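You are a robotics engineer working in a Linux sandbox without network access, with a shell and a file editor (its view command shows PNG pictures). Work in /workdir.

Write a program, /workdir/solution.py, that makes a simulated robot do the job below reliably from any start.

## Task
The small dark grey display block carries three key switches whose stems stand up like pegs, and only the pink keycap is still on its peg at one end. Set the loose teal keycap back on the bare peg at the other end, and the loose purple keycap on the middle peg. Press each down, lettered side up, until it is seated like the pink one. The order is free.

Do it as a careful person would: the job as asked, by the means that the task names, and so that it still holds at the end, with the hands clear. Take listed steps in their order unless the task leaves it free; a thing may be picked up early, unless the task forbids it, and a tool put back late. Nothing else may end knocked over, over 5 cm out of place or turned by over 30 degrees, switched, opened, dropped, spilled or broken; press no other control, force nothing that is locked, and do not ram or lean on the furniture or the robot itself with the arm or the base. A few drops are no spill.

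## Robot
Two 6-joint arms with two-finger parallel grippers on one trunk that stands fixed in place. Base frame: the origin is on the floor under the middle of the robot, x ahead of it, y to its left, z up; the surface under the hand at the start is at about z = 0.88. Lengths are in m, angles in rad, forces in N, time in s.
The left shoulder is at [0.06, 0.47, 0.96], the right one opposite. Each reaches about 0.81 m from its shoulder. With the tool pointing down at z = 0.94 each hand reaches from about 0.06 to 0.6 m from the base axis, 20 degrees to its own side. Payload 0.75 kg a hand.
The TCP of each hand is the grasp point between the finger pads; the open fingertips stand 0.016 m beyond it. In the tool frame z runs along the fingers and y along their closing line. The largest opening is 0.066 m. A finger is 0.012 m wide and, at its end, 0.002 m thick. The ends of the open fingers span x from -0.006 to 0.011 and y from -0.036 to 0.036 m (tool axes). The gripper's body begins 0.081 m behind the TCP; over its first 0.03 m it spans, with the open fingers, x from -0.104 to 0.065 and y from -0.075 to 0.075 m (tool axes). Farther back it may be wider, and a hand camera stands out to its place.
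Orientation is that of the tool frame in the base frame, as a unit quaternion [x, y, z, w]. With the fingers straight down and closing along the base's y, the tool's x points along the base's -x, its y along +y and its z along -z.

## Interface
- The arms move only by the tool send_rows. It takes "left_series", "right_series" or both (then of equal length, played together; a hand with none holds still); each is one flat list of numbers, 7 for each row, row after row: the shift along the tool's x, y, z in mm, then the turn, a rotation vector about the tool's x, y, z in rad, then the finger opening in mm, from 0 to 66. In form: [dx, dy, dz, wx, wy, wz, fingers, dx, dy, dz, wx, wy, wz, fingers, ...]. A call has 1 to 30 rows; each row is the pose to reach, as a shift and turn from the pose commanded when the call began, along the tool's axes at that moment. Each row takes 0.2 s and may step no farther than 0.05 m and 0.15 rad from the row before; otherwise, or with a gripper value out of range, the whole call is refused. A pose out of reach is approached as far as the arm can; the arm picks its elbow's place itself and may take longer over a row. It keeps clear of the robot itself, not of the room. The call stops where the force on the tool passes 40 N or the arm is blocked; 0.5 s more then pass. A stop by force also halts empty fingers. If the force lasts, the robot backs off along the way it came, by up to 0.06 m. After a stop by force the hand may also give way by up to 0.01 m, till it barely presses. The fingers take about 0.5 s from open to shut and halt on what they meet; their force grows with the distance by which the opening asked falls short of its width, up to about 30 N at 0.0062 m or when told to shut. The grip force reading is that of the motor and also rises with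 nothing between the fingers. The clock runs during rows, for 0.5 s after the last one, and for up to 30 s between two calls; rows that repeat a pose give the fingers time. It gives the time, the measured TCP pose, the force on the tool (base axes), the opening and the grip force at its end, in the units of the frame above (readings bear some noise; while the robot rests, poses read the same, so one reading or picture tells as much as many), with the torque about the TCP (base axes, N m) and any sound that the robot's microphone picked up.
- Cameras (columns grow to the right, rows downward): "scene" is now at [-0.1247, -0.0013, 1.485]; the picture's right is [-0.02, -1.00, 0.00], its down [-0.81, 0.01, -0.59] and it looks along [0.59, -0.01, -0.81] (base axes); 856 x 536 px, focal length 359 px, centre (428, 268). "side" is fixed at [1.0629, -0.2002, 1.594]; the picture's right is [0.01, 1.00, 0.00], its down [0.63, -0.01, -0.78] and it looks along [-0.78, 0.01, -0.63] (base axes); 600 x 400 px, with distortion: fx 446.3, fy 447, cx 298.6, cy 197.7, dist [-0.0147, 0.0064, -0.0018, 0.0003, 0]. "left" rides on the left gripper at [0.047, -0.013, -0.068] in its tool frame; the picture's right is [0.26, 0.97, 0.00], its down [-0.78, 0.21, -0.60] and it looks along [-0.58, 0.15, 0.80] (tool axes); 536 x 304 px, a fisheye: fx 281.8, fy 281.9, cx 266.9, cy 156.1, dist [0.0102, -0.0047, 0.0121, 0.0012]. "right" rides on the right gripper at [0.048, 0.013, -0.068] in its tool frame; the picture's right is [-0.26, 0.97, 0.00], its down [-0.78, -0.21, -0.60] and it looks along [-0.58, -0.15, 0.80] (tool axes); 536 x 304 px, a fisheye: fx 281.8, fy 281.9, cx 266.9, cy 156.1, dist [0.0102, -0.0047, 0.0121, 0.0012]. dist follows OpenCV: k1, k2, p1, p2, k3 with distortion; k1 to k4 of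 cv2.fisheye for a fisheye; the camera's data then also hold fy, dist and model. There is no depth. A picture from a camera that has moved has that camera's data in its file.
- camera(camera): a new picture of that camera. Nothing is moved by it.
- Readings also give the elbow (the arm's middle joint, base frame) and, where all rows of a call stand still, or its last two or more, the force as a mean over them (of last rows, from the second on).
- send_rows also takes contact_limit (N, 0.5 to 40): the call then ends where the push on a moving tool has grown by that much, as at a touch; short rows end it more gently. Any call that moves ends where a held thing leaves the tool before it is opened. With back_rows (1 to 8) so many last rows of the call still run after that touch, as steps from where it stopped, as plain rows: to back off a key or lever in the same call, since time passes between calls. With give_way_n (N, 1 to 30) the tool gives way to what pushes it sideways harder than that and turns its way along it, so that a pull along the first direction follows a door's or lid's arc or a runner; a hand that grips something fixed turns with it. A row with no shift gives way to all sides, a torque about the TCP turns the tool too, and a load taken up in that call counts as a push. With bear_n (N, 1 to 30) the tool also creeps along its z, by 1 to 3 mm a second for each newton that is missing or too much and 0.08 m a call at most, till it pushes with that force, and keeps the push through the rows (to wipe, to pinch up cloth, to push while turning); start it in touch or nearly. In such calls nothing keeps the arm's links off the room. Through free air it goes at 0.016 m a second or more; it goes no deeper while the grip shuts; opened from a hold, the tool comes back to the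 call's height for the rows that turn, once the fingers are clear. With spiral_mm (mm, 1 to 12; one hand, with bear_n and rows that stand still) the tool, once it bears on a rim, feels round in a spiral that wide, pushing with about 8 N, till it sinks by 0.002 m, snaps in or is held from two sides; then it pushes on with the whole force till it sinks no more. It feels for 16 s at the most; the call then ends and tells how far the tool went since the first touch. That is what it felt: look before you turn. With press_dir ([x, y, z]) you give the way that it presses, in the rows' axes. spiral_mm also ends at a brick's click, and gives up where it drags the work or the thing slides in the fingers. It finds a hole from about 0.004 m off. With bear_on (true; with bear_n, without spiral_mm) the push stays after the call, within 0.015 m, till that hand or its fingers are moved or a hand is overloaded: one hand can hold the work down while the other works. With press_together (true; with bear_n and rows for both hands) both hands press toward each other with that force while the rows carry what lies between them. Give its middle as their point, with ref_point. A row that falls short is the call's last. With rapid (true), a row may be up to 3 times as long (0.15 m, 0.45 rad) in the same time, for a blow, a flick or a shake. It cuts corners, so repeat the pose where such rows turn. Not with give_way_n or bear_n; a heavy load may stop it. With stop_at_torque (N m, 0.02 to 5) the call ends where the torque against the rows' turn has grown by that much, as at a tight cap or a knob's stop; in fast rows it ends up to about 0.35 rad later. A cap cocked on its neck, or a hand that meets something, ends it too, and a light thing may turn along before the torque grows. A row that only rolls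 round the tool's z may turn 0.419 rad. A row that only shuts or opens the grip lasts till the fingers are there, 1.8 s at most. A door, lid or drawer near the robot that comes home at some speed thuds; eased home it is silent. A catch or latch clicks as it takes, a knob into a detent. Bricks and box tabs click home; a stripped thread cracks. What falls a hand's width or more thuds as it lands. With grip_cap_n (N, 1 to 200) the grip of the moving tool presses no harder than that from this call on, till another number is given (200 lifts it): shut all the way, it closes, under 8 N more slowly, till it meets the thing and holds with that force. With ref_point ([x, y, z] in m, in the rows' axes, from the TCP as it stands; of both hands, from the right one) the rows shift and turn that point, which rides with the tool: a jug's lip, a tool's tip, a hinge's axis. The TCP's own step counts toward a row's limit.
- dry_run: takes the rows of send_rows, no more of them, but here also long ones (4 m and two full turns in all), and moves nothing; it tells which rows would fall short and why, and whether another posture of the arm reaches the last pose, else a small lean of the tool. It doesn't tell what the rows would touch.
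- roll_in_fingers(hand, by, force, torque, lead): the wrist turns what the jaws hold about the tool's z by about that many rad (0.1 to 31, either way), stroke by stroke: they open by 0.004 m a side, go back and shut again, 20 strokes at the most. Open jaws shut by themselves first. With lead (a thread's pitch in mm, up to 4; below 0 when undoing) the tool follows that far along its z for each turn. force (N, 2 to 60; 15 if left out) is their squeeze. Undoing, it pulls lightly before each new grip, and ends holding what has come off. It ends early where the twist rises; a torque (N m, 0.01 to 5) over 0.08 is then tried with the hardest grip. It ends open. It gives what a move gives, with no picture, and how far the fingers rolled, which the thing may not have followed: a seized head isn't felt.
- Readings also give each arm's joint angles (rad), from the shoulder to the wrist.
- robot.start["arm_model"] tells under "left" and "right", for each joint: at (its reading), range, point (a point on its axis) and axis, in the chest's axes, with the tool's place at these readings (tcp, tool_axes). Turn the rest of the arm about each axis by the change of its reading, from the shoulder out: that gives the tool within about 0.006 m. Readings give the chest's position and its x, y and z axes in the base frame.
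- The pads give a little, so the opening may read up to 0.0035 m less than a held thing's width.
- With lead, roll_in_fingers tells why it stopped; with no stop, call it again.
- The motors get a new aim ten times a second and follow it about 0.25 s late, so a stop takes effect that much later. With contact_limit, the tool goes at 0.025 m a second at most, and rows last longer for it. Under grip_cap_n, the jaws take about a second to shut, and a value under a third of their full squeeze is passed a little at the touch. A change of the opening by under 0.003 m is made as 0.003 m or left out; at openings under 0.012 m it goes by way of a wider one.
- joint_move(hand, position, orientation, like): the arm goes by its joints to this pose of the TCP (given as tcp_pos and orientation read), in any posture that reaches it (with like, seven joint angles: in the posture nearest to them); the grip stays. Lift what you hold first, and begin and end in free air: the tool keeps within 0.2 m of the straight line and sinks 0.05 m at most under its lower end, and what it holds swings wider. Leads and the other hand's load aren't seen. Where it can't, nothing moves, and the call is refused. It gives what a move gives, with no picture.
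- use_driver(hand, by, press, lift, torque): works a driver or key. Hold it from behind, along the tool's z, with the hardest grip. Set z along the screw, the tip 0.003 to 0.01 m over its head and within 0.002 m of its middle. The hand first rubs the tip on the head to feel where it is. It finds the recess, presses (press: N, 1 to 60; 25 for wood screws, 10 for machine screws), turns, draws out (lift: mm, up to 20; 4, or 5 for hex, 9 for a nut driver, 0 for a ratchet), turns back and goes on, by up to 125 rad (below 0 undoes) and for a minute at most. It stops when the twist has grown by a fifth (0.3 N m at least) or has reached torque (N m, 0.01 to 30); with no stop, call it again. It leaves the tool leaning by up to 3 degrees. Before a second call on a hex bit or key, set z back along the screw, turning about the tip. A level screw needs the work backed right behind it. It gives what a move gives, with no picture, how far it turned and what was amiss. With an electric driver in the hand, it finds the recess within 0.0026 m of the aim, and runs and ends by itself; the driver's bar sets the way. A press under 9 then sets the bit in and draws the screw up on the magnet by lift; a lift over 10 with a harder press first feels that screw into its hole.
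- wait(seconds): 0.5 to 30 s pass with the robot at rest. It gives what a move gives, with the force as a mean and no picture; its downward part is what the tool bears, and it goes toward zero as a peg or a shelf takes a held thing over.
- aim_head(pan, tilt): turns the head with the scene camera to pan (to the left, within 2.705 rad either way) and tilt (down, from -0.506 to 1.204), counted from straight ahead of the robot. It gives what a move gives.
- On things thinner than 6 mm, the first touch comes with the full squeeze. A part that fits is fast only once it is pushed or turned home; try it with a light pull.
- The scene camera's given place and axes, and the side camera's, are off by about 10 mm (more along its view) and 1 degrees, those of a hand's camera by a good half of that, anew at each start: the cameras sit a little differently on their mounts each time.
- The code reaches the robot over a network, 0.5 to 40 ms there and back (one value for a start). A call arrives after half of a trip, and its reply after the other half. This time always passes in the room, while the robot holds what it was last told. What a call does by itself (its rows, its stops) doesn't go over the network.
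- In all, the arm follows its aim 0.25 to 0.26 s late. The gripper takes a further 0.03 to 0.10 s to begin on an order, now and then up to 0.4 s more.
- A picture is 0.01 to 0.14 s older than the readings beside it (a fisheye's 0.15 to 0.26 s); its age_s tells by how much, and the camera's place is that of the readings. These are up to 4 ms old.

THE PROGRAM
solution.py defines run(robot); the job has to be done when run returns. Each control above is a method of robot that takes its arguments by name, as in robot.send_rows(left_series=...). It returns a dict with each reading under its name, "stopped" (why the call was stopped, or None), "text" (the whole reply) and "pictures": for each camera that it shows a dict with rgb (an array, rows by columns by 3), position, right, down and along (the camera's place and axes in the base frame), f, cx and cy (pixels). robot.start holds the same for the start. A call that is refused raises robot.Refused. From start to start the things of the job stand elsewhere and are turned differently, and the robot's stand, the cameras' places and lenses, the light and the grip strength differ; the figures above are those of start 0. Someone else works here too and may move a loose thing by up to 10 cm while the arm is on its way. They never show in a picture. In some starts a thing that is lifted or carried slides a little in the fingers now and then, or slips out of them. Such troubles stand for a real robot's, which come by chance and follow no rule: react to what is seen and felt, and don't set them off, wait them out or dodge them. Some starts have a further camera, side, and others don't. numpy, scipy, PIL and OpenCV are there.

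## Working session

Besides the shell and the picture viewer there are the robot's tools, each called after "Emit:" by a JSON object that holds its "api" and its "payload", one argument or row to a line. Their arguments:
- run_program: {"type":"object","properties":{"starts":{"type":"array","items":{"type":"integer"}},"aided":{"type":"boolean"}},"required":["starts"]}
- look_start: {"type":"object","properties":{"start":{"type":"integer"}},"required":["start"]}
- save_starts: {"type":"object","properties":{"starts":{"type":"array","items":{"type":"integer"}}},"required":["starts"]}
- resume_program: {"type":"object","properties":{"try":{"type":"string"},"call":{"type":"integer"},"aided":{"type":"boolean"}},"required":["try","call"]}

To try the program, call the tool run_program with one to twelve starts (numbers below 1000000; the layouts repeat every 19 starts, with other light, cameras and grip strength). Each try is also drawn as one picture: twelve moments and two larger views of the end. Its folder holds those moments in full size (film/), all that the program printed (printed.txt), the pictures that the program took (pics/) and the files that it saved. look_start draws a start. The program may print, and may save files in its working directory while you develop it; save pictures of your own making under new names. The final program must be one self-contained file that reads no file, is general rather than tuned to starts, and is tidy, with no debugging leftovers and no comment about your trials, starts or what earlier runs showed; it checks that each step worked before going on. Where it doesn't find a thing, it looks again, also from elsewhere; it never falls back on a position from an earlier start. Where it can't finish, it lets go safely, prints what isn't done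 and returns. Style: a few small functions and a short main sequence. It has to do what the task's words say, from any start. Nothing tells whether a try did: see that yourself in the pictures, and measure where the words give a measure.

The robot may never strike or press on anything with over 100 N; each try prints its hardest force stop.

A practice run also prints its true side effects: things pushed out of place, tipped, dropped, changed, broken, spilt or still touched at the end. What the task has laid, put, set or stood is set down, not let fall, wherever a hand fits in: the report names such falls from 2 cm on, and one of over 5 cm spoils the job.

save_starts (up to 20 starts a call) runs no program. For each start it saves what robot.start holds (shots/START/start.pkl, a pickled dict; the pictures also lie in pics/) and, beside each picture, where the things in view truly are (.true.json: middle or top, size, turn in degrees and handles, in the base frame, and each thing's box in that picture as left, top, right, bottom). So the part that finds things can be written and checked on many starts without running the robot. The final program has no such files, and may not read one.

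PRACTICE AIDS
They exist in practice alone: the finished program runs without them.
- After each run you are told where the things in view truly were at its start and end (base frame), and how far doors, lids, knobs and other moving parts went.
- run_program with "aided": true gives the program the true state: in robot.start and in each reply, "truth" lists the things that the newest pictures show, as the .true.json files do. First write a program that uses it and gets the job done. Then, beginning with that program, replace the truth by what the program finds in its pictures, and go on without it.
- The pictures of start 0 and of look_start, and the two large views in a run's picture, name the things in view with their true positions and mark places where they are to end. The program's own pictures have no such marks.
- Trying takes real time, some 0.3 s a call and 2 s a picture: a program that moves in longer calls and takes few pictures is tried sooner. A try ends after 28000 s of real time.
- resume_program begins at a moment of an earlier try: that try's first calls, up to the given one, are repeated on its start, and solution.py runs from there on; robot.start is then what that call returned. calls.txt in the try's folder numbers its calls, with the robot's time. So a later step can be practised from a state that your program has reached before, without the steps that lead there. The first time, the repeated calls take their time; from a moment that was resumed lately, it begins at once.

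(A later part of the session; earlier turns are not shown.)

```bash
cd /workdir/dev; ls; wc -l vis.py find.py arm.py plan.py job.py; cat b.sh; cat vis.py find.py
```

```text
a4.py
a5.py
arm.py
arm_old.py
b.sh
base0.py
build.py
col.py
dbg.py
devlog.py
e1.py
e2.py
e20.py
e3.py
e4.py
e5.py
find.py
fing.py
fing2.py
geom.py
geom2.py
geom3.py
geom4.py
job.py
job_old.py
kin.py
lm.py
load.py
maps.py
mkset.py
mont.py
plan.py
res.py
set.pkl
sl.sh
sv.py
t1.py
t10.py
t11.py
t12.py
t13.py
t14.py
t15.py
t16.py
t17.py
t18.py
t19.py
t2.py
t20.py
t21.py
t22.py
t3.py
t30.py
t31.py
t32.py
t33.py
t34.py
t35.py
t4.py
t5.py
t6.py
t7.py
t8.py
t9.py
vis.py
vis0.py
x1.py
x2.py
x3.py
x4.py
x5.py
x6.py
x7.py
x8.py
xbase.py
  281 vis.py
  231 find.py
  189 arm.py
   85 plan.py
  268 job.py
 1054 total
cd /workdir; python3 dev/build.py ${1:-dev} vis find arm plan job $2 && python3 -c "import ast;ast.parse(open('/workdir/solution.py').read())" && wc -l solution.py
import copy
import time
from collections import namedtuple
from itertools import product
from operator import itemgetter

import cv2
import numpy as np
from numpy.linalg import inv, norm
from scipy.spatial.transform import Rotation

first = itemgetter(0)
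MM, DEG = 1e-3, np.pi / 180
BENCH_TINT = (0.14, -0.12)
HUES = {'teal': (180, 30, 0.35), 'purple': (60, 24, 0.35), 'pink': (12, 22, 0.24)}


def pose(R=np.eye(3), t=(0, 0, 0)):
    T = np.eye(4)
    T[:3, :3], T[:3, 3] = R, t
    return T


def shift(x=0.0, y=0.0, z=0.0):
    return pose(t=(x, y, z))


def turn(x=0.0, y=0.0, z=0.0):
    return pose(Rotation.from_rotvec([x, y, z]).as_matrix())


def from_vector(v):
    return pose(Rotation.from_rotvec(v[3:]).as_matrix(), v[:3])


def to_vector(T):
    return np.r_[T[:3, 3], Rotation.from_matrix(T[:3, :3]).as_rotvec()]


def heading(T):
    return np.arctan2(T[1, 0], T[0, 0])


def wrap(angle):
    return (angle + np.pi) % (2 * np.pi) - np.pi


def quarter_turns(T):
    return [T @ turn(z=k * np.pi / 2) for k in range(4)]


def nearest_turn(T, like):
    return min(quarter_turns(T), key=lambda option: abs(wrap(heading(option) - heading(like))))


def apply(T, points):
    return np.asarray(points) @ T[:3, :3].T + T[:3, 3]


def unit(v):
    return v / np.maximum(norm(v, axis=-1, keepdims=True), 1e-12)


def ramp(x, none, full):
    return np.clip((x - none) / (full - none), 0, 1)


def sample(image, uv, kind=cv2.INTER_LINEAR):
    flat = uv.reshape(-1, uv.shape[-2], 2).astype(np.float32)
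    parts = [cv2.remap(image, f[..., 0], f[..., 1], kind, borderMode=cv2.BORDER_REPLICATE)
             for f in np.array_split(flat, len(flat) // 30000 + 1)]
    return np.concatenate(parts).reshape(uv.shape[:-1] + image.shape[2:])


class Solid:
    """A convex body given by stacked rectangles: (z, x from, x to, y from, y to) in mm."""

    def __init__(self, kind, rings):
        self.kind, top = kind, len(rings) - 1
        self.corners = MM * np.array([[x, y, z] for z, x0, x1, y0, y1 in rings
                                      for x, y in ((x1, y1), (x0, y1), (x0, y0), (x1, y0))])
        c = self.corners
        faces = [(4 * r + i, 4 * r + (i + 1) % 4, 4 * r + i + 4) for r in range(top) for i in range(4)]
        faces += [(0, 2, 1), (4 * top, 4 * top + 1, 4 * top + 2)]
        self.normals = unit(np.array([np.cross(c[j] - c[i], c[k] - c[i]) for i, j, k in faces]))
        self.normals *= np.sign(np.sum(self.normals * (c[[f[0] for f in faces]] - c.mean(0)), 1))[:, None]
        self.levels = np.sum(self.normals * c[[f[0] for f in faces]], 1)
        self.middles = np.array([c[np.abs(c @ n - d) < 1e-7].mean(0) for n, d in zip(self.normals, self.levels)])
        self.edges = [(4 * r + i, 4 * r + (i + 1) % 4, 4 * r + i - 4 if r else 4 * top,
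                       4 * r + i if r < top else 4 * top + 1) for r in range(top + 1) for i in range(4)]
        self.edges += [(4 * r + i, 4 * r + i + 4, 4 * r + i, 4 * r + (i - 1) % 4)
                       for r in range(top) for i in range(4)]

    def placed(self, T):
        other = copy.copy(self)
        other.corners, other.middles, other.normals = apply(T, self.corners), apply(T, self.middles), self.normals @ T[:3, :3].T
        other.levels = self.levels + other.normals @ T[:3, 3]
        return other

    def hides(self, eye, points, margin=0.7 * MM):
        slope = (points - eye) @ self.normals.T
        t = (self.levels + margin - self.normals @ eye) / np.where(slope == 0, 1e-12, slope)
        enter, leave = np.where(slope < 0, t, -np.inf).max(1), np.where(slope > 0, t, np.inf).min(1)
        return (enter < leave) & (enter < 1) & (leave > 0)


def tower(kind, x, *levels):
    return Solid(kind, [(z, x - w / 2, x + w / 2, -w / 2, w / 2) for z, w in levels])


def fingers(opening):
    half = opening / MM / 2
    return [Solid('finger', [(15.1, -0.1, 9.5, s * half, s * (half + 1.7)),
                             (-45.0, -22.0, 21.6, s * (half + 6.0), s * (half + 28.0))]) for s in (-1, 1)]


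class View:
    """A picture with its lens model."""

    def __init__(self, picture):
        self.image = picture['rgb'].astype(np.float32)
        axes = np.array([picture['right'], picture['down'], picture['along']]).T
        self.pose = pose(Rotation.from_matrix(axes).as_matrix(), picture['position'])
        self.focal = np.array([picture['f'], picture.get('fy', picture['f'])])
        self.centre = np.array([picture['cx'], picture['cy']])
        self.fisheye = picture['dist'] if picture.get('model') == 'fisheye' else None
        self.blockers = []
        logs = np.log(cv2.GaussianBlur(self.image, (0, 0), 0.7) + 5)
        tint, light = logs[..., [0, 2]] - logs[..., [1]], logs.mean(2)
        warmth = tint[..., 0] - tint[..., 1]
        lit = light > np.percentile(light, 50)
        bench = lit & (warmth > np.percentile(warmth[lit], 30))
        cast = np.median(tint[bench], 0) - BENCH_TINT
        self.tint = (tint - cast) @ np.array([1, 1j])
        self.balanced = self.image * np.exp(-np.r_[cast[0], 0, cast[1]]).astype(np.float32)
        self.warmth = self.balanced[..., 0] - self.balanced[..., 2]
        self.light = light - np.median(light[bench])
        self.maps = {}

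    def map(self, name):
        """How much each pixel looks like a cap's colour, the dark block, a pale housing or the bench."""
        if name not in self.maps:
            warmth = (self.tint * np.exp(40j * DEG)).real
            if name in HUES:
                hue, width, least = HUES[name]
                off = np.abs(np.angle(self.tint * np.exp(-1j * hue * DEG))) / DEG
                m = ramp(off, width, width - 10) * ramp(np.abs(self.tint), 0.6 * least, least) * ramp(self.light, -1.7, -1.4)
            elif name == 'grey':
                m = ramp(warmth, 0.10, 0.02) * ramp(np.abs(self.tint), 0.35, 0.25)
            elif name == 'pale':
                m = ramp(np.abs(self.tint), 0.2, 0.1) * ramp(self.light, -0.35, 0.05)
            else:
                m = ramp(warmth, 0.03, 0.12)
            self.maps[name] = m.astype(np.float32)
        return self.maps[name]

    def stain(self, colour):
        """The amount of a loose cap's colour in each pixel: none on the bench, the block or the fingers."""
        red, green, blue = np.moveaxis(self.balanced, 2, 0)
        return np.maximum(green - red if colour == 'teal' else blue - green, 0)

    def bend(self, angle):
        if self.fisheye is None:
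            return np.tan(np.minimum(angle, 1.5))
        return angle * np.polyval([*self.fisheye[::-1], 1], angle ** 2)

    def project(self, points):
        angle = np.arctan2(norm(points[..., :2], axis=-1, keepdims=True), points[..., 2:])
        return unit(points[..., :2]) * self.bend(angle) * self.focal + self.centre

    def ray(self, uv):
        m = (np.asarray(uv) - self.centre) / self.focal
        angles = np.linspace(0, 1.4, 700)
        angle = np.interp(norm(m, axis=-1, keepdims=True), self.bend(angles), angles)
        return np.concatenate([unit(m) * np.sin(angle), np.cos(angle)], -1)

    def shows(self, points):
        """Which of these points (camera frame) lie in the picture and behind nothing known."""
        uv = self.project(points)
        seen = (uv > 3).all(-1) & (uv < np.array(self.image.shape[1::-1]) - 4).all(-1)
        for T, solid in self.blockers:
            seen &= ~solid.hides(inv(T)[:3, 3], apply(inv(T), points))
        return seen


def outline(view, T, solids, inner):
    """Points on the visible edges: per edge its solid, points, direction and the side that is outside."""
    eye, found = inv(T)[:3, 3], []
    for solid in solids:
        if solid.kind == 'stem':
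            continue
        front = solid.normals @ eye > solid.levels
        for number, (i, j, f, g) in enumerate(solid.edges):
            rim = front[f] != front[g]
            if not (rim or (inner and front[f] and solid.kind != 'block')) or (solid.kind == 'block' and number < 4):
                continue
            a, b = solid.corners[i], solid.corners[j]
            ends = view.project(apply(T, [a, b]))
            length = norm(ends[1] - ends[0])
            if length < 7:
                continue
            t = np.linspace(2.5 / length, 1 - 2.5 / length, int((length - 5) / 2) + 1)
            points = a + t[:, None] * (b - a)
            seen = view.shows(apply(T, points))
            for other in solids:
                if other is not solid and other.kind != 'block':
                    seen &= ~other.hides(eye, points)
            middle = view.project(apply(T, np.array([(a + b) / 2, solid.middles[f], solid.middles[g],
                                                     solid.corners.mean(0)])))
            across = (middle[1:] - middle[0]) @ unit((ends[1] - ends[0])[::-1] * [-1, 1])
            if seen.sum() > 1 and (rim or np.abs(across[:2]).min() > 1.6):
                found.append((solid, points[seen], unit(b - a), -np.sign(across[2]) * rim, number, t[seen]))
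    return found


def find_edge(view, T, points, direction, reach, polarity, image):
    """Where a straight edge truly lies in the picture: points, normals, contrast."""
    uv = view.project(apply(T, points))
    along = unit(view.project(apply(T, points + 0.1 * MM * direction)) - uv)
    normal = along[:, ::-1] * [-1, 1]
    offsets = np.arange(-reach - 1.75, reach + 1.76, 0.25)
    grid = uv[:, None] + offsets[:, None] * normal[:, None]
    profile = sum(sample(image, grid + w * along[:, None], cv2.INTER_CUBIC) for w in (-0.5, 0.5)) / 2
    profile = profile.reshape(len(uv), len(offsets), -1)
    slope, offsets = profile[:, 6:] - profile[:, :-6], offsets[3:-3]
    strength = norm(slope, axis=2)
    if polarity:
        strength *= slope.sum(2) * polarity > 0
    rows, last = np.arange(len(uv)), len(offsets) - 1
    ends = np.arange(4, last - 3, 1 + int(reach > 2))
    a, b = [e.ravel() for e in np.meshgrid(ends, ends)]
    near = np.abs(a - b) <= 2 + 0.6 * norm(uv[-1] - uv[0])
    lines = np.round(a[near, None] + (b - a)[near, None] * np.linspace(0, 1, len(uv))).astype(int)
    line = lines[np.argmax((np.sqrt(strength[rows, lines]) * np.exp(-0.2 * (offsets[lines] / reach) ** 2)).sum(1))]
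    window = np.abs(np.arange(last + 1) - line[:, None]) <= 3
    k = np.argmax(strength * window, 1).clip(1, last - 1)
    before, peak, after = strength[rows, k - 1], strength[rows, k], strength[rows, k + 1]
    fine = 0.125 * (before - after) / np.minimum(before - 2 * peak + after, -1e-6)
    peak = peak * (peak >= before) * (peak >= after)
    return uv + (offsets[k] + fine.clip(-0.25, 0.25))[:, None] * normal, normal, peak


def adjust(view, T, prior, spread, points, targets, normals, weights, scale):
    """Robust least squares of a pose on edge points, held by a prior pose."""
    x = to_vector(inv(prior) @ T)

    def errors(x):
        return np.sum((view.project(apply(prior @ from_vector(x), points)) - targets) * normals, 1)

    for _ in range(5):
        e = errors(x)
        J = np.array([(errors(x + d) - e) / 1e-6 for d in 1e-6 * np.eye(6)]).T
        w = weights / (1 + (e / scale) ** 2) / max(scale, 0.6) ** 2
        H = J.T @ (w[:, None] * J) + np.diag(spread ** -2.0)
        x = x - np.linalg.solve(H, J.T @ (w * e) + x / spread ** 2)
    return prior @ from_vector(x), errors(x), H


POLARITY = {'block': 1, 'housing': -1}


def observe(view, T, solids, reach, image=None):
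    parts = []
    for solid, points, direction, outside, number, t in outline(view, T, solids, reach <= 2):
        polarity = outside * (POLARITY.get(solid.kind, 0) if image is None else -1)
        source = image if image is not None else view.warmth if solid.kind == 'block' else view.image
        uv, normal, peak = find_edge(view, T, points, direction, reach, polarity, source)
        weight = peak ** 2 / (peak ** 2 + 12 ** 2) * (0.5 if solid.kind == 'block' else 1)
        parts.append((points, uv, normal, weight, np.full(len(t), solids.index(solid)), np.full(len(t), number), t))
    return [np.concatenate(p) for p in zip(*parts)]


def fit(view, T, solids, spread, reaches, image=None, prior=None):
    """Refines the pose T (body to camera) on the body's edges; gives it with the share of edge points that agree."""
    prior = T if prior is None else prior
    for reach in reaches:
        seen = observe(view, T, solids, reach, image)
        if not seen or len(seen[0]) < 12:
            return T, 0.0
        T, errors, H = adjust(view, T, prior, np.asarray(spread), *seen[:4], max(0.35, reach / 4))
    return T, np.mean((np.abs(errors) < 0.7) & (seen[3] > 0.1))
from vis import *  # dev

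BENCH = 0.88
PEGS = {'teal': -32, 'purple': 0, 'pink': 32}
LEGENDS = {'teal': ('Tab', 7.0, 3.3), 'purple': ('Fn', 6.9, 4.3)}
SEAT_HEIGHT, CAP_HEIGHT, TOP_SHIFT = 27.05, 8.15, 0.66
CAP = Solid('cap', [(0, -8.85, 8.85, -8.85, 8.85), (CAP_HEIGHT, TOP_SHIFT - 6.45, TOP_SHIFT + 6.45, -6.45, 6.45)])
PLAIN_CAP = tower('cap', 0, (0, 17.7), (CAP_HEIGHT, 12.9))
ON_SIDE, UPSIDE_DOWN = 106.4 * DEG, np.pi
TIPS = np.array([4.7, 0, 15.1]) * MM
HELD_SPREAD = np.r_[3 * MM, 0.15 * MM, 0.15 * MM, 8 * DEG, 10 * DEG, 1.5 * DEG]


def seat(colour):
    """A seated cap's pose on the block; a cap's x points to the top of its letters."""
    return shift(PEGS[colour] * MM, 0, SEAT_HEIGHT * MM) @ turn(z=np.pi / 2)


def resting(roll):
    """The pose of a cap that is rolled so far about y and touches the ground, with the middle of its foot over the origin."""
    return shift(z=-apply(turn(y=roll), PLAIN_CAP.corners)[:, 2].min()) @ turn(y=roll)


def block_solids(capped):
    solids = [Solid('block', [(0, -49.6, 49.6, -19.6, 19.6), (14.7, -49.6, 49.6, -19.6, 19.6)])]
    for colour, x in PEGS.items():
        solids.append(tower('housing', x, (16.85, 14.95), (22.3, 10.6)))
        solids.append(CAP.placed(seat(colour)) if colour in capped else tower('stem', x, (22.3, 6), (26.2, 4)))
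    return solids


def finger_edges(opening):
    """Lines along the outline of both fingertips (tool frame): points, direction, side that is outside."""
    lines = []
    for s in (-1, 1):
        y = s * opening / MM / 2
        for start, step, outside in (((9.5, y, 15.2), (-9.6, 0, -0.3), s), ((-0.1, y - s * 0.1, 14.9), (-8, s * 2.2, -22), s),
                                     ((9.5, y + s * 1.7, 15.2), (4.4, s * 9.6, -22), -s)):
            lines.append((MM * (start + np.linspace(0.12, 0.88, 14)[:, None] * step), unit(np.array(step)), outside))
    return lines


def find_fingers(view, T, opening):
    """The true pose of the tool in its camera's frame, from the outline of the open fingers."""
    lines = finger_edges(opening)
    points = np.vstack([p for p, _, _ in lines])
    outward = np.vstack([s * unit(view.project(apply(T, p + MM * d)) - view.project(apply(T, p)))[:, ::-1] * [-1, 1]
                         for p, d, s in lines])
    steps = np.arange(-21, 21.1, 1.5) * MM
    moves = np.stack(np.meshgrid(steps, steps, steps), -1).reshape(-1, 3)
    uv, light = view.project(apply(T, points[::2]) + moves[:, None]), cv2.GaussianBlur(view.light, (0, 0), 1.5)
    contrast = sample(light, uv + 3 * outward[::2]) - sample(light, uv - 3 * outward[::2])
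    prior = T = shift(*moves[np.argmax(contrast.clip(-0.6, 0.6).mean(1))]) @ T
    for reach in (5, 3, 2, 2):
        found = [find_edge(view, T, p, d, reach, s, view.image) for p, d, s in lines]
        uv, normals, peak = [np.concatenate(part) for part in zip(*found)]
        T, errors, _ = adjust(view, T, prior, np.r_[[5 * MM] * 3, [0.3 * DEG] * 3], points, uv, normals,
                              1.0 * (peak > 15), reach / 4)
    return T, np.mean((np.abs(errors) < 0.8) & (peak > 15))


def blobs(view, colour, height):
    """Cap-sized patches of a colour: their rays' points at that height (base frame), areas over the expected, masks."""
    count, labels, stats, centres = cv2.connectedComponentsWithStats((view.map(colour) > 0.5).astype(np.uint8))
    found = []
    for k in range(1, count):
        ray = view.pose[:3, :3] @ view.ray(centres[k])
        if ray[2] < -0.2 and stats[k, 4] > 8:
            distance = (height - view.pose[2, 3]) / ray[2]
            size = stats[k, 4] / (view.focal[0] * 17 * MM / distance) ** 2
            point = view.pose[:3, 3] + distance * ray
            if 0.15 < size < 2.2 and 0.15 < point[0] < 0.68 and abs(point[1]) < 0.42:
                found.append((point, size, labels == k))
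    return sorted(found, key=lambda blob: abs(np.log(blob[1])))


def block_marks(capped):
    """Points on and about the block, by what they should look like."""
    top = [(x, y, 14.7) for x in range(-46, 47, 4) for y in (-16, -12, 12, 16)]
    top += [(x, y, 14.7) for x in (-46, -16, 16, 46) for y in range(-8, 9, 4)]
    around = [(x, y, 12) for x in range(-48, 49, 6) for y in (-25, 25)] + [(x, y, 12) for x in (-55, 55) for y in range(-18, 19, 6)]
    marks = [('grey', 2, top), ('bench', 1, around)]
    for colour, x in PEGS.items():
        ring = [(x + a, b) for a in (-4.5, 0, 4.5) for b in (-4.5, 0, 4.5) if a or b]
        marks.append((colour, 1, [(*p, 35.2) for p in ring]) if colour in capped else ('pale', 0.5, [(*p, 22.3) for p in ring]))
    return [(name, weight, MM * np.array(points)) for name, weight, points in marks]


def best_block(view, poses, capped):
    """Of these poses (base frame) the one at which the picture looks most like the block, and how much so."""
    poses, solids = inv(view.pose) @ np.array(poses), block_solids(capped)[1:]
    middle, score, total = poses[len(poses) // 2], 0, 0
    for name, weight, points in block_marks(capped):
        cloud = np.einsum('nij,kj->nki', poses[:, :3, :3], points) + poses[:, None, :3, 3]
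        seen = view.shows(cloud.reshape(-1, 3)).reshape(cloud.shape[:2])
        score += weight * np.where(seen, sample(view.map(name), view.project(cloud)), 0.45).mean(1)
        total += weight
    return view.pose @ poses[np.argmax(score)], score.max() / total


def spot_block(view, capped):
    """The block's rough pose from its pink cap, wherever it is in the picture."""
    options = [best_block(view, [shift(*point) @ turn(z=yaw) @ shift(z=-4.5 * MM) @ inv(seat('pink'))
                                 for yaw in np.arange(0, 360, 3) * DEG], capped)
               for point, _, _ in blobs(view, 'pink', BENCH + 31.4 * MM)[:8]]
    return max(options, key=lambda option: option[1], default=(None, 0))


def edge_search(view, T, solids, span):
    """The poses within a span of this one (camera frame) whose edges lie on most contrast, the best first."""
    edges, step = outline(view, T, solids, True), 1.6 if span > 5 * MM else 1
    if not edges:
        return []
    points = np.vstack([edge[1] for edge in edges])[::2]
    directions = np.vstack([np.tile(edge[2], (len(edge[1]), 1)) for edge in edges])[::2]
    along = unit(view.project(apply(T, points + 0.1 * MM * directions)) - view.project(apply(T, points)))
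    across, image = 1.5 * step * along[:, ::-1] * [-1, 1], cv2.GaussianBlur(np.log(view.image + 10), (0, 0), step)
    moves, ray = np.arange(-span, span + 1e-6, step * MM), unit(inv(T)[:3, 3])
    turns = [pose(turn(z=a * DEG)[:3, :3], depth * MM * ray) for depth in range(-6, 7, 3) for a in range(-4, 5, 2)]
    poses = (T @ np.array([shift(x, y) for x in moves for y in moves])[:, None] @ turns).reshape(-1, 4, 4)
    uv = view.project(np.einsum('nij,kj->nki', poses[:, :3, :3], points) + poses[:, None, :3, 3])
    contrast = norm(sample(image, uv + across) - sample(image, uv - across), axis=-1)
    return poses[np.argsort(-np.minimum(contrast, 0.35).mean(1))[:30:6]]


def track_block(view, guess, capped, span):
    """The block's fine pose within a span of a guess, and the share of its edges that agree."""
    solids, best = block_solids(capped), (guess, 0)
    for start in edge_search(view, inv(view.pose) @ guess, solids, span):
        T, agree = fit(view, start, solids, np.r_[[10 * MM] * 3, 2 * DEG, 2 * DEG, 4 * DEG], (4, 3, 2, 2, 1.5))
        if agree > best[1]:
            best = view.pose @ T, agree
        if agree > 0.72:
            break
    return best


def patch(view, colour, mask):
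    """A blob as a smooth filled picture."""
    filled = np.zeros(mask.shape, np.uint8)
    cv2.fillConvexPoly(filled, cv2.convexHull(cv2.findNonZero(mask.astype(np.uint8))), 100)
    return cv2.GaussianBlur(filled.astype(np.float32), (0, 0), 1.2)


def face_points(half):
    steps = np.arange(-half, half + 0.01, 0.25)
    return MM * np.stack(np.broadcast_arrays(steps[None], steps[:, None], CAP_HEIGHT), -1)


def lettering(view, T, half=4.5):
    """The cap's top, seen square on, with its shading taken out."""
    light = np.log(view.image[..., :2].sum(2) + 20)
    detail = cv2.GaussianBlur(light, (0, 0), 0.8) - cv2.GaussianBlur(light, (0, 0), 1.8)
    face = sample(detail, view.project(apply(T, face_points(half))), cv2.INTER_CUBIC)
    return (face - face.mean()) / (face.std() + 1e-6)


def legend(colour):
    """The word on a cap, drawn as 'lettering' shows it."""
    word, width, height = LEGENDS[colour]
    ink = cv2.putText(np.zeros((160, 300), np.uint8), word, (20, 120), cv2.FONT_HERSHEY_SIMPLEX, 3.5, 255, 15)
    x, y, w, h = cv2.boundingRect(ink)
    points = face_points(4.5)[..., :2] / MM
    uv = np.stack([x + w * (0.5 - points[..., 1] / width), y + h * (0.5 - points[..., 0] / height)], -1)
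    face = sample(cv2.GaussianBlur(ink.astype(np.float32), (0, 0), 4), uv)
    return cv2.GaussianBlur(face, (0, 0), 1.2) - cv2.GaussianBlur(face, (0, 0), 3)


def read_legend(view, T, colour):
    """The quarter turn of this pose at which the cap's word reads the right way up, and how clearly it does."""
    options = [(cv2.matchTemplate(lettering(view, option @ shift(TOP_SHIFT * MM), 6), legend(colour), cv2.TM_CCOEFF_NORMED).max(), option)
               for option in quarter_turns(T)]
    return max(options, key=first)[::-1]


def fit_loose_cap(view, colour, level, roll, yaws):
    """The place of a cap that rests on the bench (tilted as 'level' is) at this roll, and how well the picture bears it out."""
    body, options = PLAIN_CAP.placed(resting(roll)) if roll else CAP, []
    middle = body.corners.mean(0)
    for point, _, mask in blobs(view, colour, level[2, 3] + middle[2])[:2]:
        for yaw in yaws:
            T = inv(view.pose) @ pose(level[:3, :3], point) @ turn(z=yaw * DEG) @ shift(*-middle)
            T, _ = fit(view, T, [body], np.r_[[15 * MM] * 3, 1 * DEG, 1 * DEG, 20 * DEG], (6, 3), patch(view, colour, mask))
            T = T if roll else read_legend(view, T, colour)[0]
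            T, agree = fit(view, T, [body], np.r_[[10 * MM] * 3, 2 * DEG, 2 * DEG, 10 * DEG], (2.5, 2, 2, 1.5))
            T, clear = (T, agree) if roll else read_legend(view, T, colour)
            if min(agree, clear + 0.05) > 0.6 and abs((view.pose @ T)[2, 3] - BENCH) < 11 * MM:
                options.append((view.pose @ T, (agree + clear) / 2))
    return max(options, key=itemgetter(1), default=(None, 0))


def lettering_marks(view, T, letters):
    """Where the letters' strokes truly lie in the picture (points, places, normals, weights), and the likeness."""
    points, face = face_points(4.5), lettering(view, T)
    uv = view.project(apply(T, points))
    steps = np.stack([np.gradient(uv, axis=1), np.gradient(uv, axis=0)], -2)
    slope = np.linalg.solve(steps, np.stack(np.gradient((face + letters) / 2)[::-1], -1)[..., None])[..., 0]
    steep = norm(slope, axis=-1)
    use = steep > 0.35 * steep.max()
    normals = unit(slope[use])
    places = uv[use] + ((letters - face)[use] / steep[use])[:, None] * normals
    return (points[use], places, normals, 0.3 * (steep[use] / steep.max()) ** 2), np.mean(face * letters)


def foot_marks(view, T, colour, reach):
    """Where the near edge of the cap's foot truly lies in the picture, going by the cap's colour alone."""
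    along = np.array([0, 1.0, 0])
    points = MM * (np.array([-8.85, 0, 0]) + np.linspace(-7.5, 7.5, 24)[:, None] * along)
    uv, normals, peak = find_edge(view, T, points, along, reach, 0, view.stain(colour))
    return points, uv, normals, peak ** 2 / (peak ** 2 + 8 ** 2)


class Likeness:
    """How a cap looked just before it was gripped; finds it again in the fingers."""

    def __init__(self, view, T, colour):
        self.colour, self.letters = colour, lettering(view, T)
        points, uv, normals, _ = foot_marks(view, T, colour, 2)
        self.fringe = np.median(np.sum((uv - view.project(apply(T, points))) * normals, 1))

    def find(self, view, expected):
        """The cap's pose (camera frame) and how like itself it looks there."""
        match = cv2.matchTemplate(lettering(view, expected, 10.5), self.letters, cv2.TM_CCOEFF_NORMED)
        x, y = (np.array(cv2.minMaxLoc(match)[3]) - 24) * 0.25
        T = expected @ shift(x * MM, 0, 0) @ turn(x=-y / CAP_HEIGHT)
        for reach in (6, 3, 2, 1.5, 1.5):
            marks, likeness = lettering_marks(view, T, self.letters)
            points, uv, normals, weights = foot_marks(view, T, self.colour, reach)
            marks = [np.concatenate(pair) for pair in zip(marks, (points, uv - self.fringe * normals, normals, weights))]
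            T, _, _ = adjust(view, T, expected, HELD_SPREAD, *marks, max(0.5, reach / 4))
        return T, likeness
```

```bash
cd /workdir/dev; cat arm.py plan.py
```

```text
from find import *  # dev

JOINTS = [0, 1, 3, 4, 5, 6]
PLAY = np.array([3, 15, 6, 3, 5, 4]) * 1e-3
SAG = np.array([0, -11, 0, 0, 0, 0]) * 1e-3
SIDE = np.array([1, 1, 1, 1, -1, 1])
GIVE = np.array([0, 1 / 210, 1 / 330, 0, 0, 0])


class Trouble(Exception):
    """A step did not work; the job goes on from a fresh look."""


def upright(yaw):
    """Fingers down; at yaw 0 the camera is on the side of the trunk."""
    return turn(z=yaw) @ turn(y=np.pi)


class Arm:
    """One arm with its camera. Poses are those of the tool, as the motors read them."""

    def __init__(self, robot, side):
        self.robot, self.side, self.grip, self.snapped = robot, side, 66, False
        model, start = robot.start['arm_model'][side], robot.start
        chest = pose(np.array(start['chest axes']).T, start['chest position'])
        self.zero = np.array(model['at'])[JOINTS]
        self.points = apply(chest, model['point'])[JOINTS]
        self.axes = unit(np.array(model['axis'])[JOINTS] @ chest[:3, :3].T)
        self.home = chest @ pose(Rotation.from_matrix(np.array(model['tool_axes']).T).as_matrix(), model['tcp'])
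        self.wrist = apply(inv(self.home), self.points[4])
        self.span = norm(self.points[2] - self.points[1]) + norm(self.points[4] - self.points[2])
        self.read(start)
        self.aim, self.bias = self.tool, SAG + PLAY * SIDE
        self.given_mount = self.mount = inv(self.tool) @ View(start['pictures'][side]).pose

    def read(self, reply):
        self.reply = reply
        self.tool = pose(Rotation.from_quat(reply[self.side + '_orientation']).as_matrix(), reply[self.side + '_tcp_pos'])
        self.joints = self.solve(self.tool, np.array(reply[self.side + '_joint angles'])[JOINTS])
        self.opening = reply[self.side + '_opening']
        self.snapped = self.snapped or 'snap' in str(reply.get('heard'))

    def forward(self, joints):
        """The tool's pose at these joint angles, and its Jacobian."""
        T, axes, points = np.eye(4), [], []
        for R, axis, point in zip(Rotation.from_rotvec(self.axes * (joints - self.zero)[:, None]).as_matrix(), self.axes, self.points):
            axes.append(T[:3, :3] @ axis)
            points.append(apply(T, point))
            T = T @ pose(R, point - R @ point)
        T = T @ self.home
        return T, np.hstack([np.cross(axes, T[:3, 3] - np.array(points)), axes]).T

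    def posture(self, goal):
        """What a pose asks of the arm: its swing, the share of its full stretch, the wrist's roll."""
        out = apply(goal, self.wrist) - self.points[1]
        swing = np.arctan2(out[1], out[0])
        return swing, norm(out) / self.span, wrap(heading(goal) - swing - np.pi)

    def within_reach(self, goal, most):
        """The pose, leant towards the shoulder about the fingertips till it takes no more than this stretch."""
        for _ in range(70):
            swing, stretch, _ = self.posture(goal)
            if stretch < most:
                break
            tips = apply(goal, TIPS)
            goal = shift(*tips) @ turn(np.sin(swing) * DEG / 2, -np.cos(swing) * DEG / 2) @ shift(*-tips) @ goal
        return goal

    def solve(self, goal, joints=None):
        """The joint angles that come nearest to this pose."""
        if joints is None:
            goal = self.within_reach(goal, 0.99)
            swing, _, roll = self.posture(goal)
            joints = np.array([swing * self.axes[0, 2], 0.6, 1.0, 0, 1.5, roll * np.sign(self.axes[5, 2])])
        for _ in range(40):
            T, J = self.forward(joints)
            error = np.r_[goal[:3, 3] - T[:3, 3], Rotation.from_matrix(goal[:3, :3] @ T[:3, :3].T).as_rotvec()]
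            if np.abs(error).max() < 1e-6:
                break
            step = np.linalg.solve(J.T @ J + 1e-5 * np.eye(6), J.T @ error)
            joints = joints + step * min(1, 0.3 / np.abs(step).max())
        return joints

    def send(self, poses, **options):
        """Commands these poses, one row each."""
        for k in range(0, len(poses), 30):
            rows = [[*v[:3] / MM, *v[3:], self.grip] for v in (to_vector(inv(self.aim) @ T) for T in poses[k:k + 30])]
            try:
                self.read(self.robot.send_rows(**{self.side + '_series': np.ravel(rows).tolist()}, **options))
            except self.robot.Refused as refusal:
                raise Trouble(f'a move was refused: {refusal}')
            self.aim = self.tool if self.reply['stopped'] else poses[k:k + 30][-1]
            note('send', self, options=options)  # dev
            if self.reply['stopped']:
                raise Trouble(self.reply['stopped'])

    def path(self, start, end, step=25 * MM, swing=0.12):
        """Poses between two sets of joint angles: the tool goes straight and turns as the joints do."""
        a, b = self.forward(start)[0], self.forward(end)[0]
        count = int(max(norm(b[:3, 3] - a[:3, 3]) / step, np.abs(end - start).sum() / swing)) + 1
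        return [pose(self.forward(start + t * (end - start))[0][:3, :3], a[:3, 3] + t * (b[:3, 3] - a[:3, 3]))
                for t in np.arange(1, count + 1) / count]

    def commanded(self):
        return self.solve(self.aim, self.joints)

    def move(self, goal):
        """Goes straight to a pose, within some millimetres: all along the way each joint is led by its play."""
        way = [self.joints]
        for T in self.path(self.joints, self.solve(self.within_reach(goal, 0.94))):
            way.append(self.solve(T, way[-1]))
        leads = SAG + 1.4 * PLAY * np.clip(np.diff(way, axis=0) / 0.005, -1, 1)
        aims = [self.commanded(), way[0] + leads[0], *(way[1:] + leads)]
        self.send([T for start, end in zip(aims, aims[1:]) for T in self.path(start, end, 45 * MM, 0.145)])

    def travel(self, goal, clearance):
        """Goes to a pose by way of a height at which the fingertips are clear of all things."""
        for T in (self.tool, goal):
            missing = BENCH + clearance - apply(T, TIPS)[2]
            if missing > 3 * MM:
                self.move(shift(z=missing) @ T)
        self.move(goal)

    def settle(self, goal, across, up, tries=4):
        """Comes to a pose with each joint from the same side, and again with the miss allowed for, till it is there."""
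        joints = self.solve(goal)
        for k in range(tries):
            aim = joints + self.bias
            back, rest = aim - SIDE * (2 * PLAY + 0.012), aim - SIDE * PLAY
            self.send(self.path(self.commanded(), back) + [self.forward(q)[0] for q in (back, (back + aim) / 2, aim, aim, rest)])
            miss = self.tool[:3, 3] - goal[:3, 3]
            self.bias = self.bias + (0.6 if norm(miss) > 4 * MM else 0.3) * (joints - self.joints).clip(-0.015, 0.015)
            note('settle', self, miss=miss / MM, turn=to_vector(inv(goal) @ self.tool)[3:] / DEG, bias=self.bias * 1000)  # dev
            if norm(miss[:2]) < across and abs(miss[2]) < up:
                break

    def slant(self, point):
        """How far a point of the hand goes sideways for each unit that the shoulder lifts it."""
        out = point - self.points[1]
        return np.r_[-out[2] * out[:2] / (out[:2] @ out[:2]), 0]

    def lower(self, depth):
        """Lets the hand down by its shoulder alone; gives how far it went."""
        start, top = self.commanded(), self.tool[2, 3]
        end = start.copy()
        end[1] = self.joints[1] + self.bias[1] - depth / self.forward(self.joints)[1][2, 1]
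        self.send(self.path(start, end, 3 * MM) + [self.forward(end)[0]])
        return top - self.tool[2, 3]

    def sink(self, depth):
        """Lets the hand down by just so much, in nudges of the shoulder."""
        aim, height, rate = self.commanded(), self.tool[2, 3] - depth, -self.forward(self.joints)[1][2, 1]
        aim[1] = self.joints[1] + self.bias[1] - 0.004
        for _ in range(8):
            if self.tool[2, 3] < height + 0.5 * MM:
                break
            aim[1] += max(0.5 * (self.tool[2, 3] - height), 0.7 * MM) / rate
            self.send(self.path(self.commanded(), aim, 4 * MM))
        note('sunk', miss=(self.tool[2, 3] - height) / MM)  # dev

    def bear(self, force):
        """Bears straight down with about so much more force."""
        start = self.commanded()
        end = start - force * self.forward(self.joints)[1][2] * GIVE
        self.send(self.path(start, end, 4 * MM) + [self.forward(end)[0]] * 2)

    def relax(self):
        """Stays where it is and presses on nothing."""
        self.send(self.path(self.commanded(), self.joints + self.bias - SIDE * PLAY, 8 * MM))

    def set_grip(self, opening, **options):
        self.grip = opening
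        self.send([self.aim] * 3, **options)

    def look(self):
        self.read(self.robot.wait(seconds=0.5))
        view = View(self.robot.camera(camera=self.side)['pictures'][self.side])
        view.pose = self.tool @ self.mount
        view.blockers = [(inv(self.mount), finger) for finger in fingers(self.opening)]
        note('look', self, view=view)  # dev
        return view

    def calibrate(self):
        """Finds where the camera truly sits on the hand."""
        T, agree = find_fingers(self.look(), inv(self.given_mount), self.opening)
        note('calibrate', self, agree=agree, off=(inv(T) - self.given_mount)[:3, 3] / MM)  # dev
        if agree > 0.7:
            self.mount = inv(T)
        return agree > 0.7
from arm import *  # dev

GRIP_HEIGHT, OPEN, CLEAR = 2.8 * MM, 34, 52 * MM
LEANS = np.arange(-32, 37, 4) * DEG
HAND = fingers(OPEN * MM) + [Solid('body', [(-81, -104, 65, -75, 75), (-120, -104, 65, -75, 75)]),
                             Solid('camera', [(-50, 30, 75, -35, 35), (-90, 30, 75, -35, 35)])]
BULK = MM * np.array([(x, y, 16) for x in range(-50, 51, 5) for y in (-20, -10, 10, 20)]
                     + [(x, y, 36) for x in range(-40, 41, 5) for y in (-8, 0, 8)])
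Carry = namedtuple('Carry', 'cost arm source target grip roll end_roll', defaults=(0, 0))


def grasp(lean, roll=0):
    """The tool's pose at a cap's place: it grips an upright cap by its sloping sides, a tipped one by the edges of its foot."""
    height, touch = (8.3 * MM, [0, 0, -3.5]) if roll else (GRIP_HEIGHT, [4 * np.clip(lean / (20 * DEG), -1, 1), 0, 0])
    return shift(z=height) @ turn(y=np.pi - lean) @ shift(*-TIPS - MM * np.array(touch))


def strain(arm, tool):
    """The cost of a pose near the ends of the arm's reach or of its wrist's twist."""
    _, stretch, twist = arm.posture(tool)
    reach = (max(stretch - 0.915, 0) / 0.027) ** 3 + (max(0.6 - stretch, 0) / 0.05) ** 2
    return reach + (twist / (130 * DEG)) ** 2 + (max(abs(twist) - 140 * DEG, 0) / (5 * DEG)) ** 2


def crowding(tool, block):
    """The cost of a hand that comes near the block at this pose."""
    points = apply(inv(tool) @ block, BULK)
    gap = min((points @ part.normals.T - part.levels).max(1).min() for part in HAND)
    return (max(10 * MM - gap, 0) / (3 * MM)) ** 2


def pose_cost(arm, cap, grip, block):
    """The cost of gripping a cap at this pose; on the block, the camera sees most when it looks across the row."""
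    cost = strain(arm, cap @ grip)
    if cap[2, 3] > block[2, 3] + 15 * MM:
        return cost + 0.7 * abs(np.cos(heading(cap) - heading(block)))
    return cost + crowding(cap @ grip, block) if cost < 50 else cost


def best_carry(arms, source, target, block):
    """The easiest way for one hand to take a cap from one pose to another; both are given as that hand faces the cap."""
    options = []
    for arm in arms:
        for start, end in zip(quarter_turns(source), quarter_turns(target)):
            for lean in LEANS:
                grip = grasp(lean)
                cost = pose_cost(arm, start, grip, block) + pose_cost(arm, end, grip, block) + (lean / (10 * DEG)) ** 2
                options.append(Carry(cost, arm, start, end, grip))
    return min(options, key=first)


def free_spots(cap, block, others, width):
    """Poses on the bench before the robot, clear of what lies there and well in from its edge."""
    nearest = max(min(T[0, 3] for T in (cap, block, *others)), 0.31)
    spots = [shift(x, y, cap[2, 3]) for x in nearest + np.array([0, 0.03, 0.06]) for y in np.arange(-width, width + 0.01, 0.03)]
    return [spot @ turn(z=yaw * DEG) for spot in spots for yaw in range(0, 360, 45)
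            if norm(apply(block, BULK)[:, :2] - spot[:2, 3], axis=1).min() > 35 * MM
            and all(norm(other[:2, 3] - spot[:2, 3]) > 50 * MM for other in others)]


def plan_carry(arms, cap, peg, block, others):
    """The next carry: to the peg, or, where no hand reaches both well, to a spot from which the other hand takes it on."""
    direct = best_carry(arms, cap, peg, block)
    options = [(direct.cost, direct)]
    if direct.cost > 7:
        for spot in free_spots(cap, block, others, 0.09):
            leg = best_carry(arms, cap, spot, block)
            if leg.cost + 5 < min(options, key=first)[0]:
                options.append((leg.cost + 5 + best_carry(arms, spot, peg, block).cost, leg))
    return min(options, key=first)[1]


def plan_roll(arms, cap, roll, block, others):
    """A carry that rolls a tipped cap past its balance towards upright; where no hand can do that here, one that only moves it."""
    faces, options = quarter_turns(cap), []
    ways, angle = ([(faces[0], roll), (faces[2], -roll)], 56 * DEG) if roll == ON_SIDE else (product(faces, (roll, -roll)), 68 * DEG)
    for arm, (start, roll), lean in product(arms, ways, LEANS):
        cost = pose_cost(arm, start, grasp(lean, roll), block) + (lean / (25 * DEG)) ** 2
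        options.append(Carry(cost + 12, arm, start, None, grasp(lean, roll), roll, roll))
        if abs(lean + np.sign(roll) * angle - LEANS.mean()) < 35 * DEG:
            options.append(options[-1]._replace(cost=cost, end_roll=roll - np.sign(roll) * angle))
    best = min(options, key=first)
    grips = resting(best.end_roll) @ inv(resting(best.roll)) @ best.grip, grasp(-np.sign(best.roll) * 28 * DEG, best.roll)
    return best._replace(target=min(free_spots(cap, block, others, 0.21), key=lambda spot: 20 * norm(spot[:3, 3] - cap[:3, 3])
                                    + sum(pose_cost(best.arm, spot, grip, block) for grip in grips)))
```

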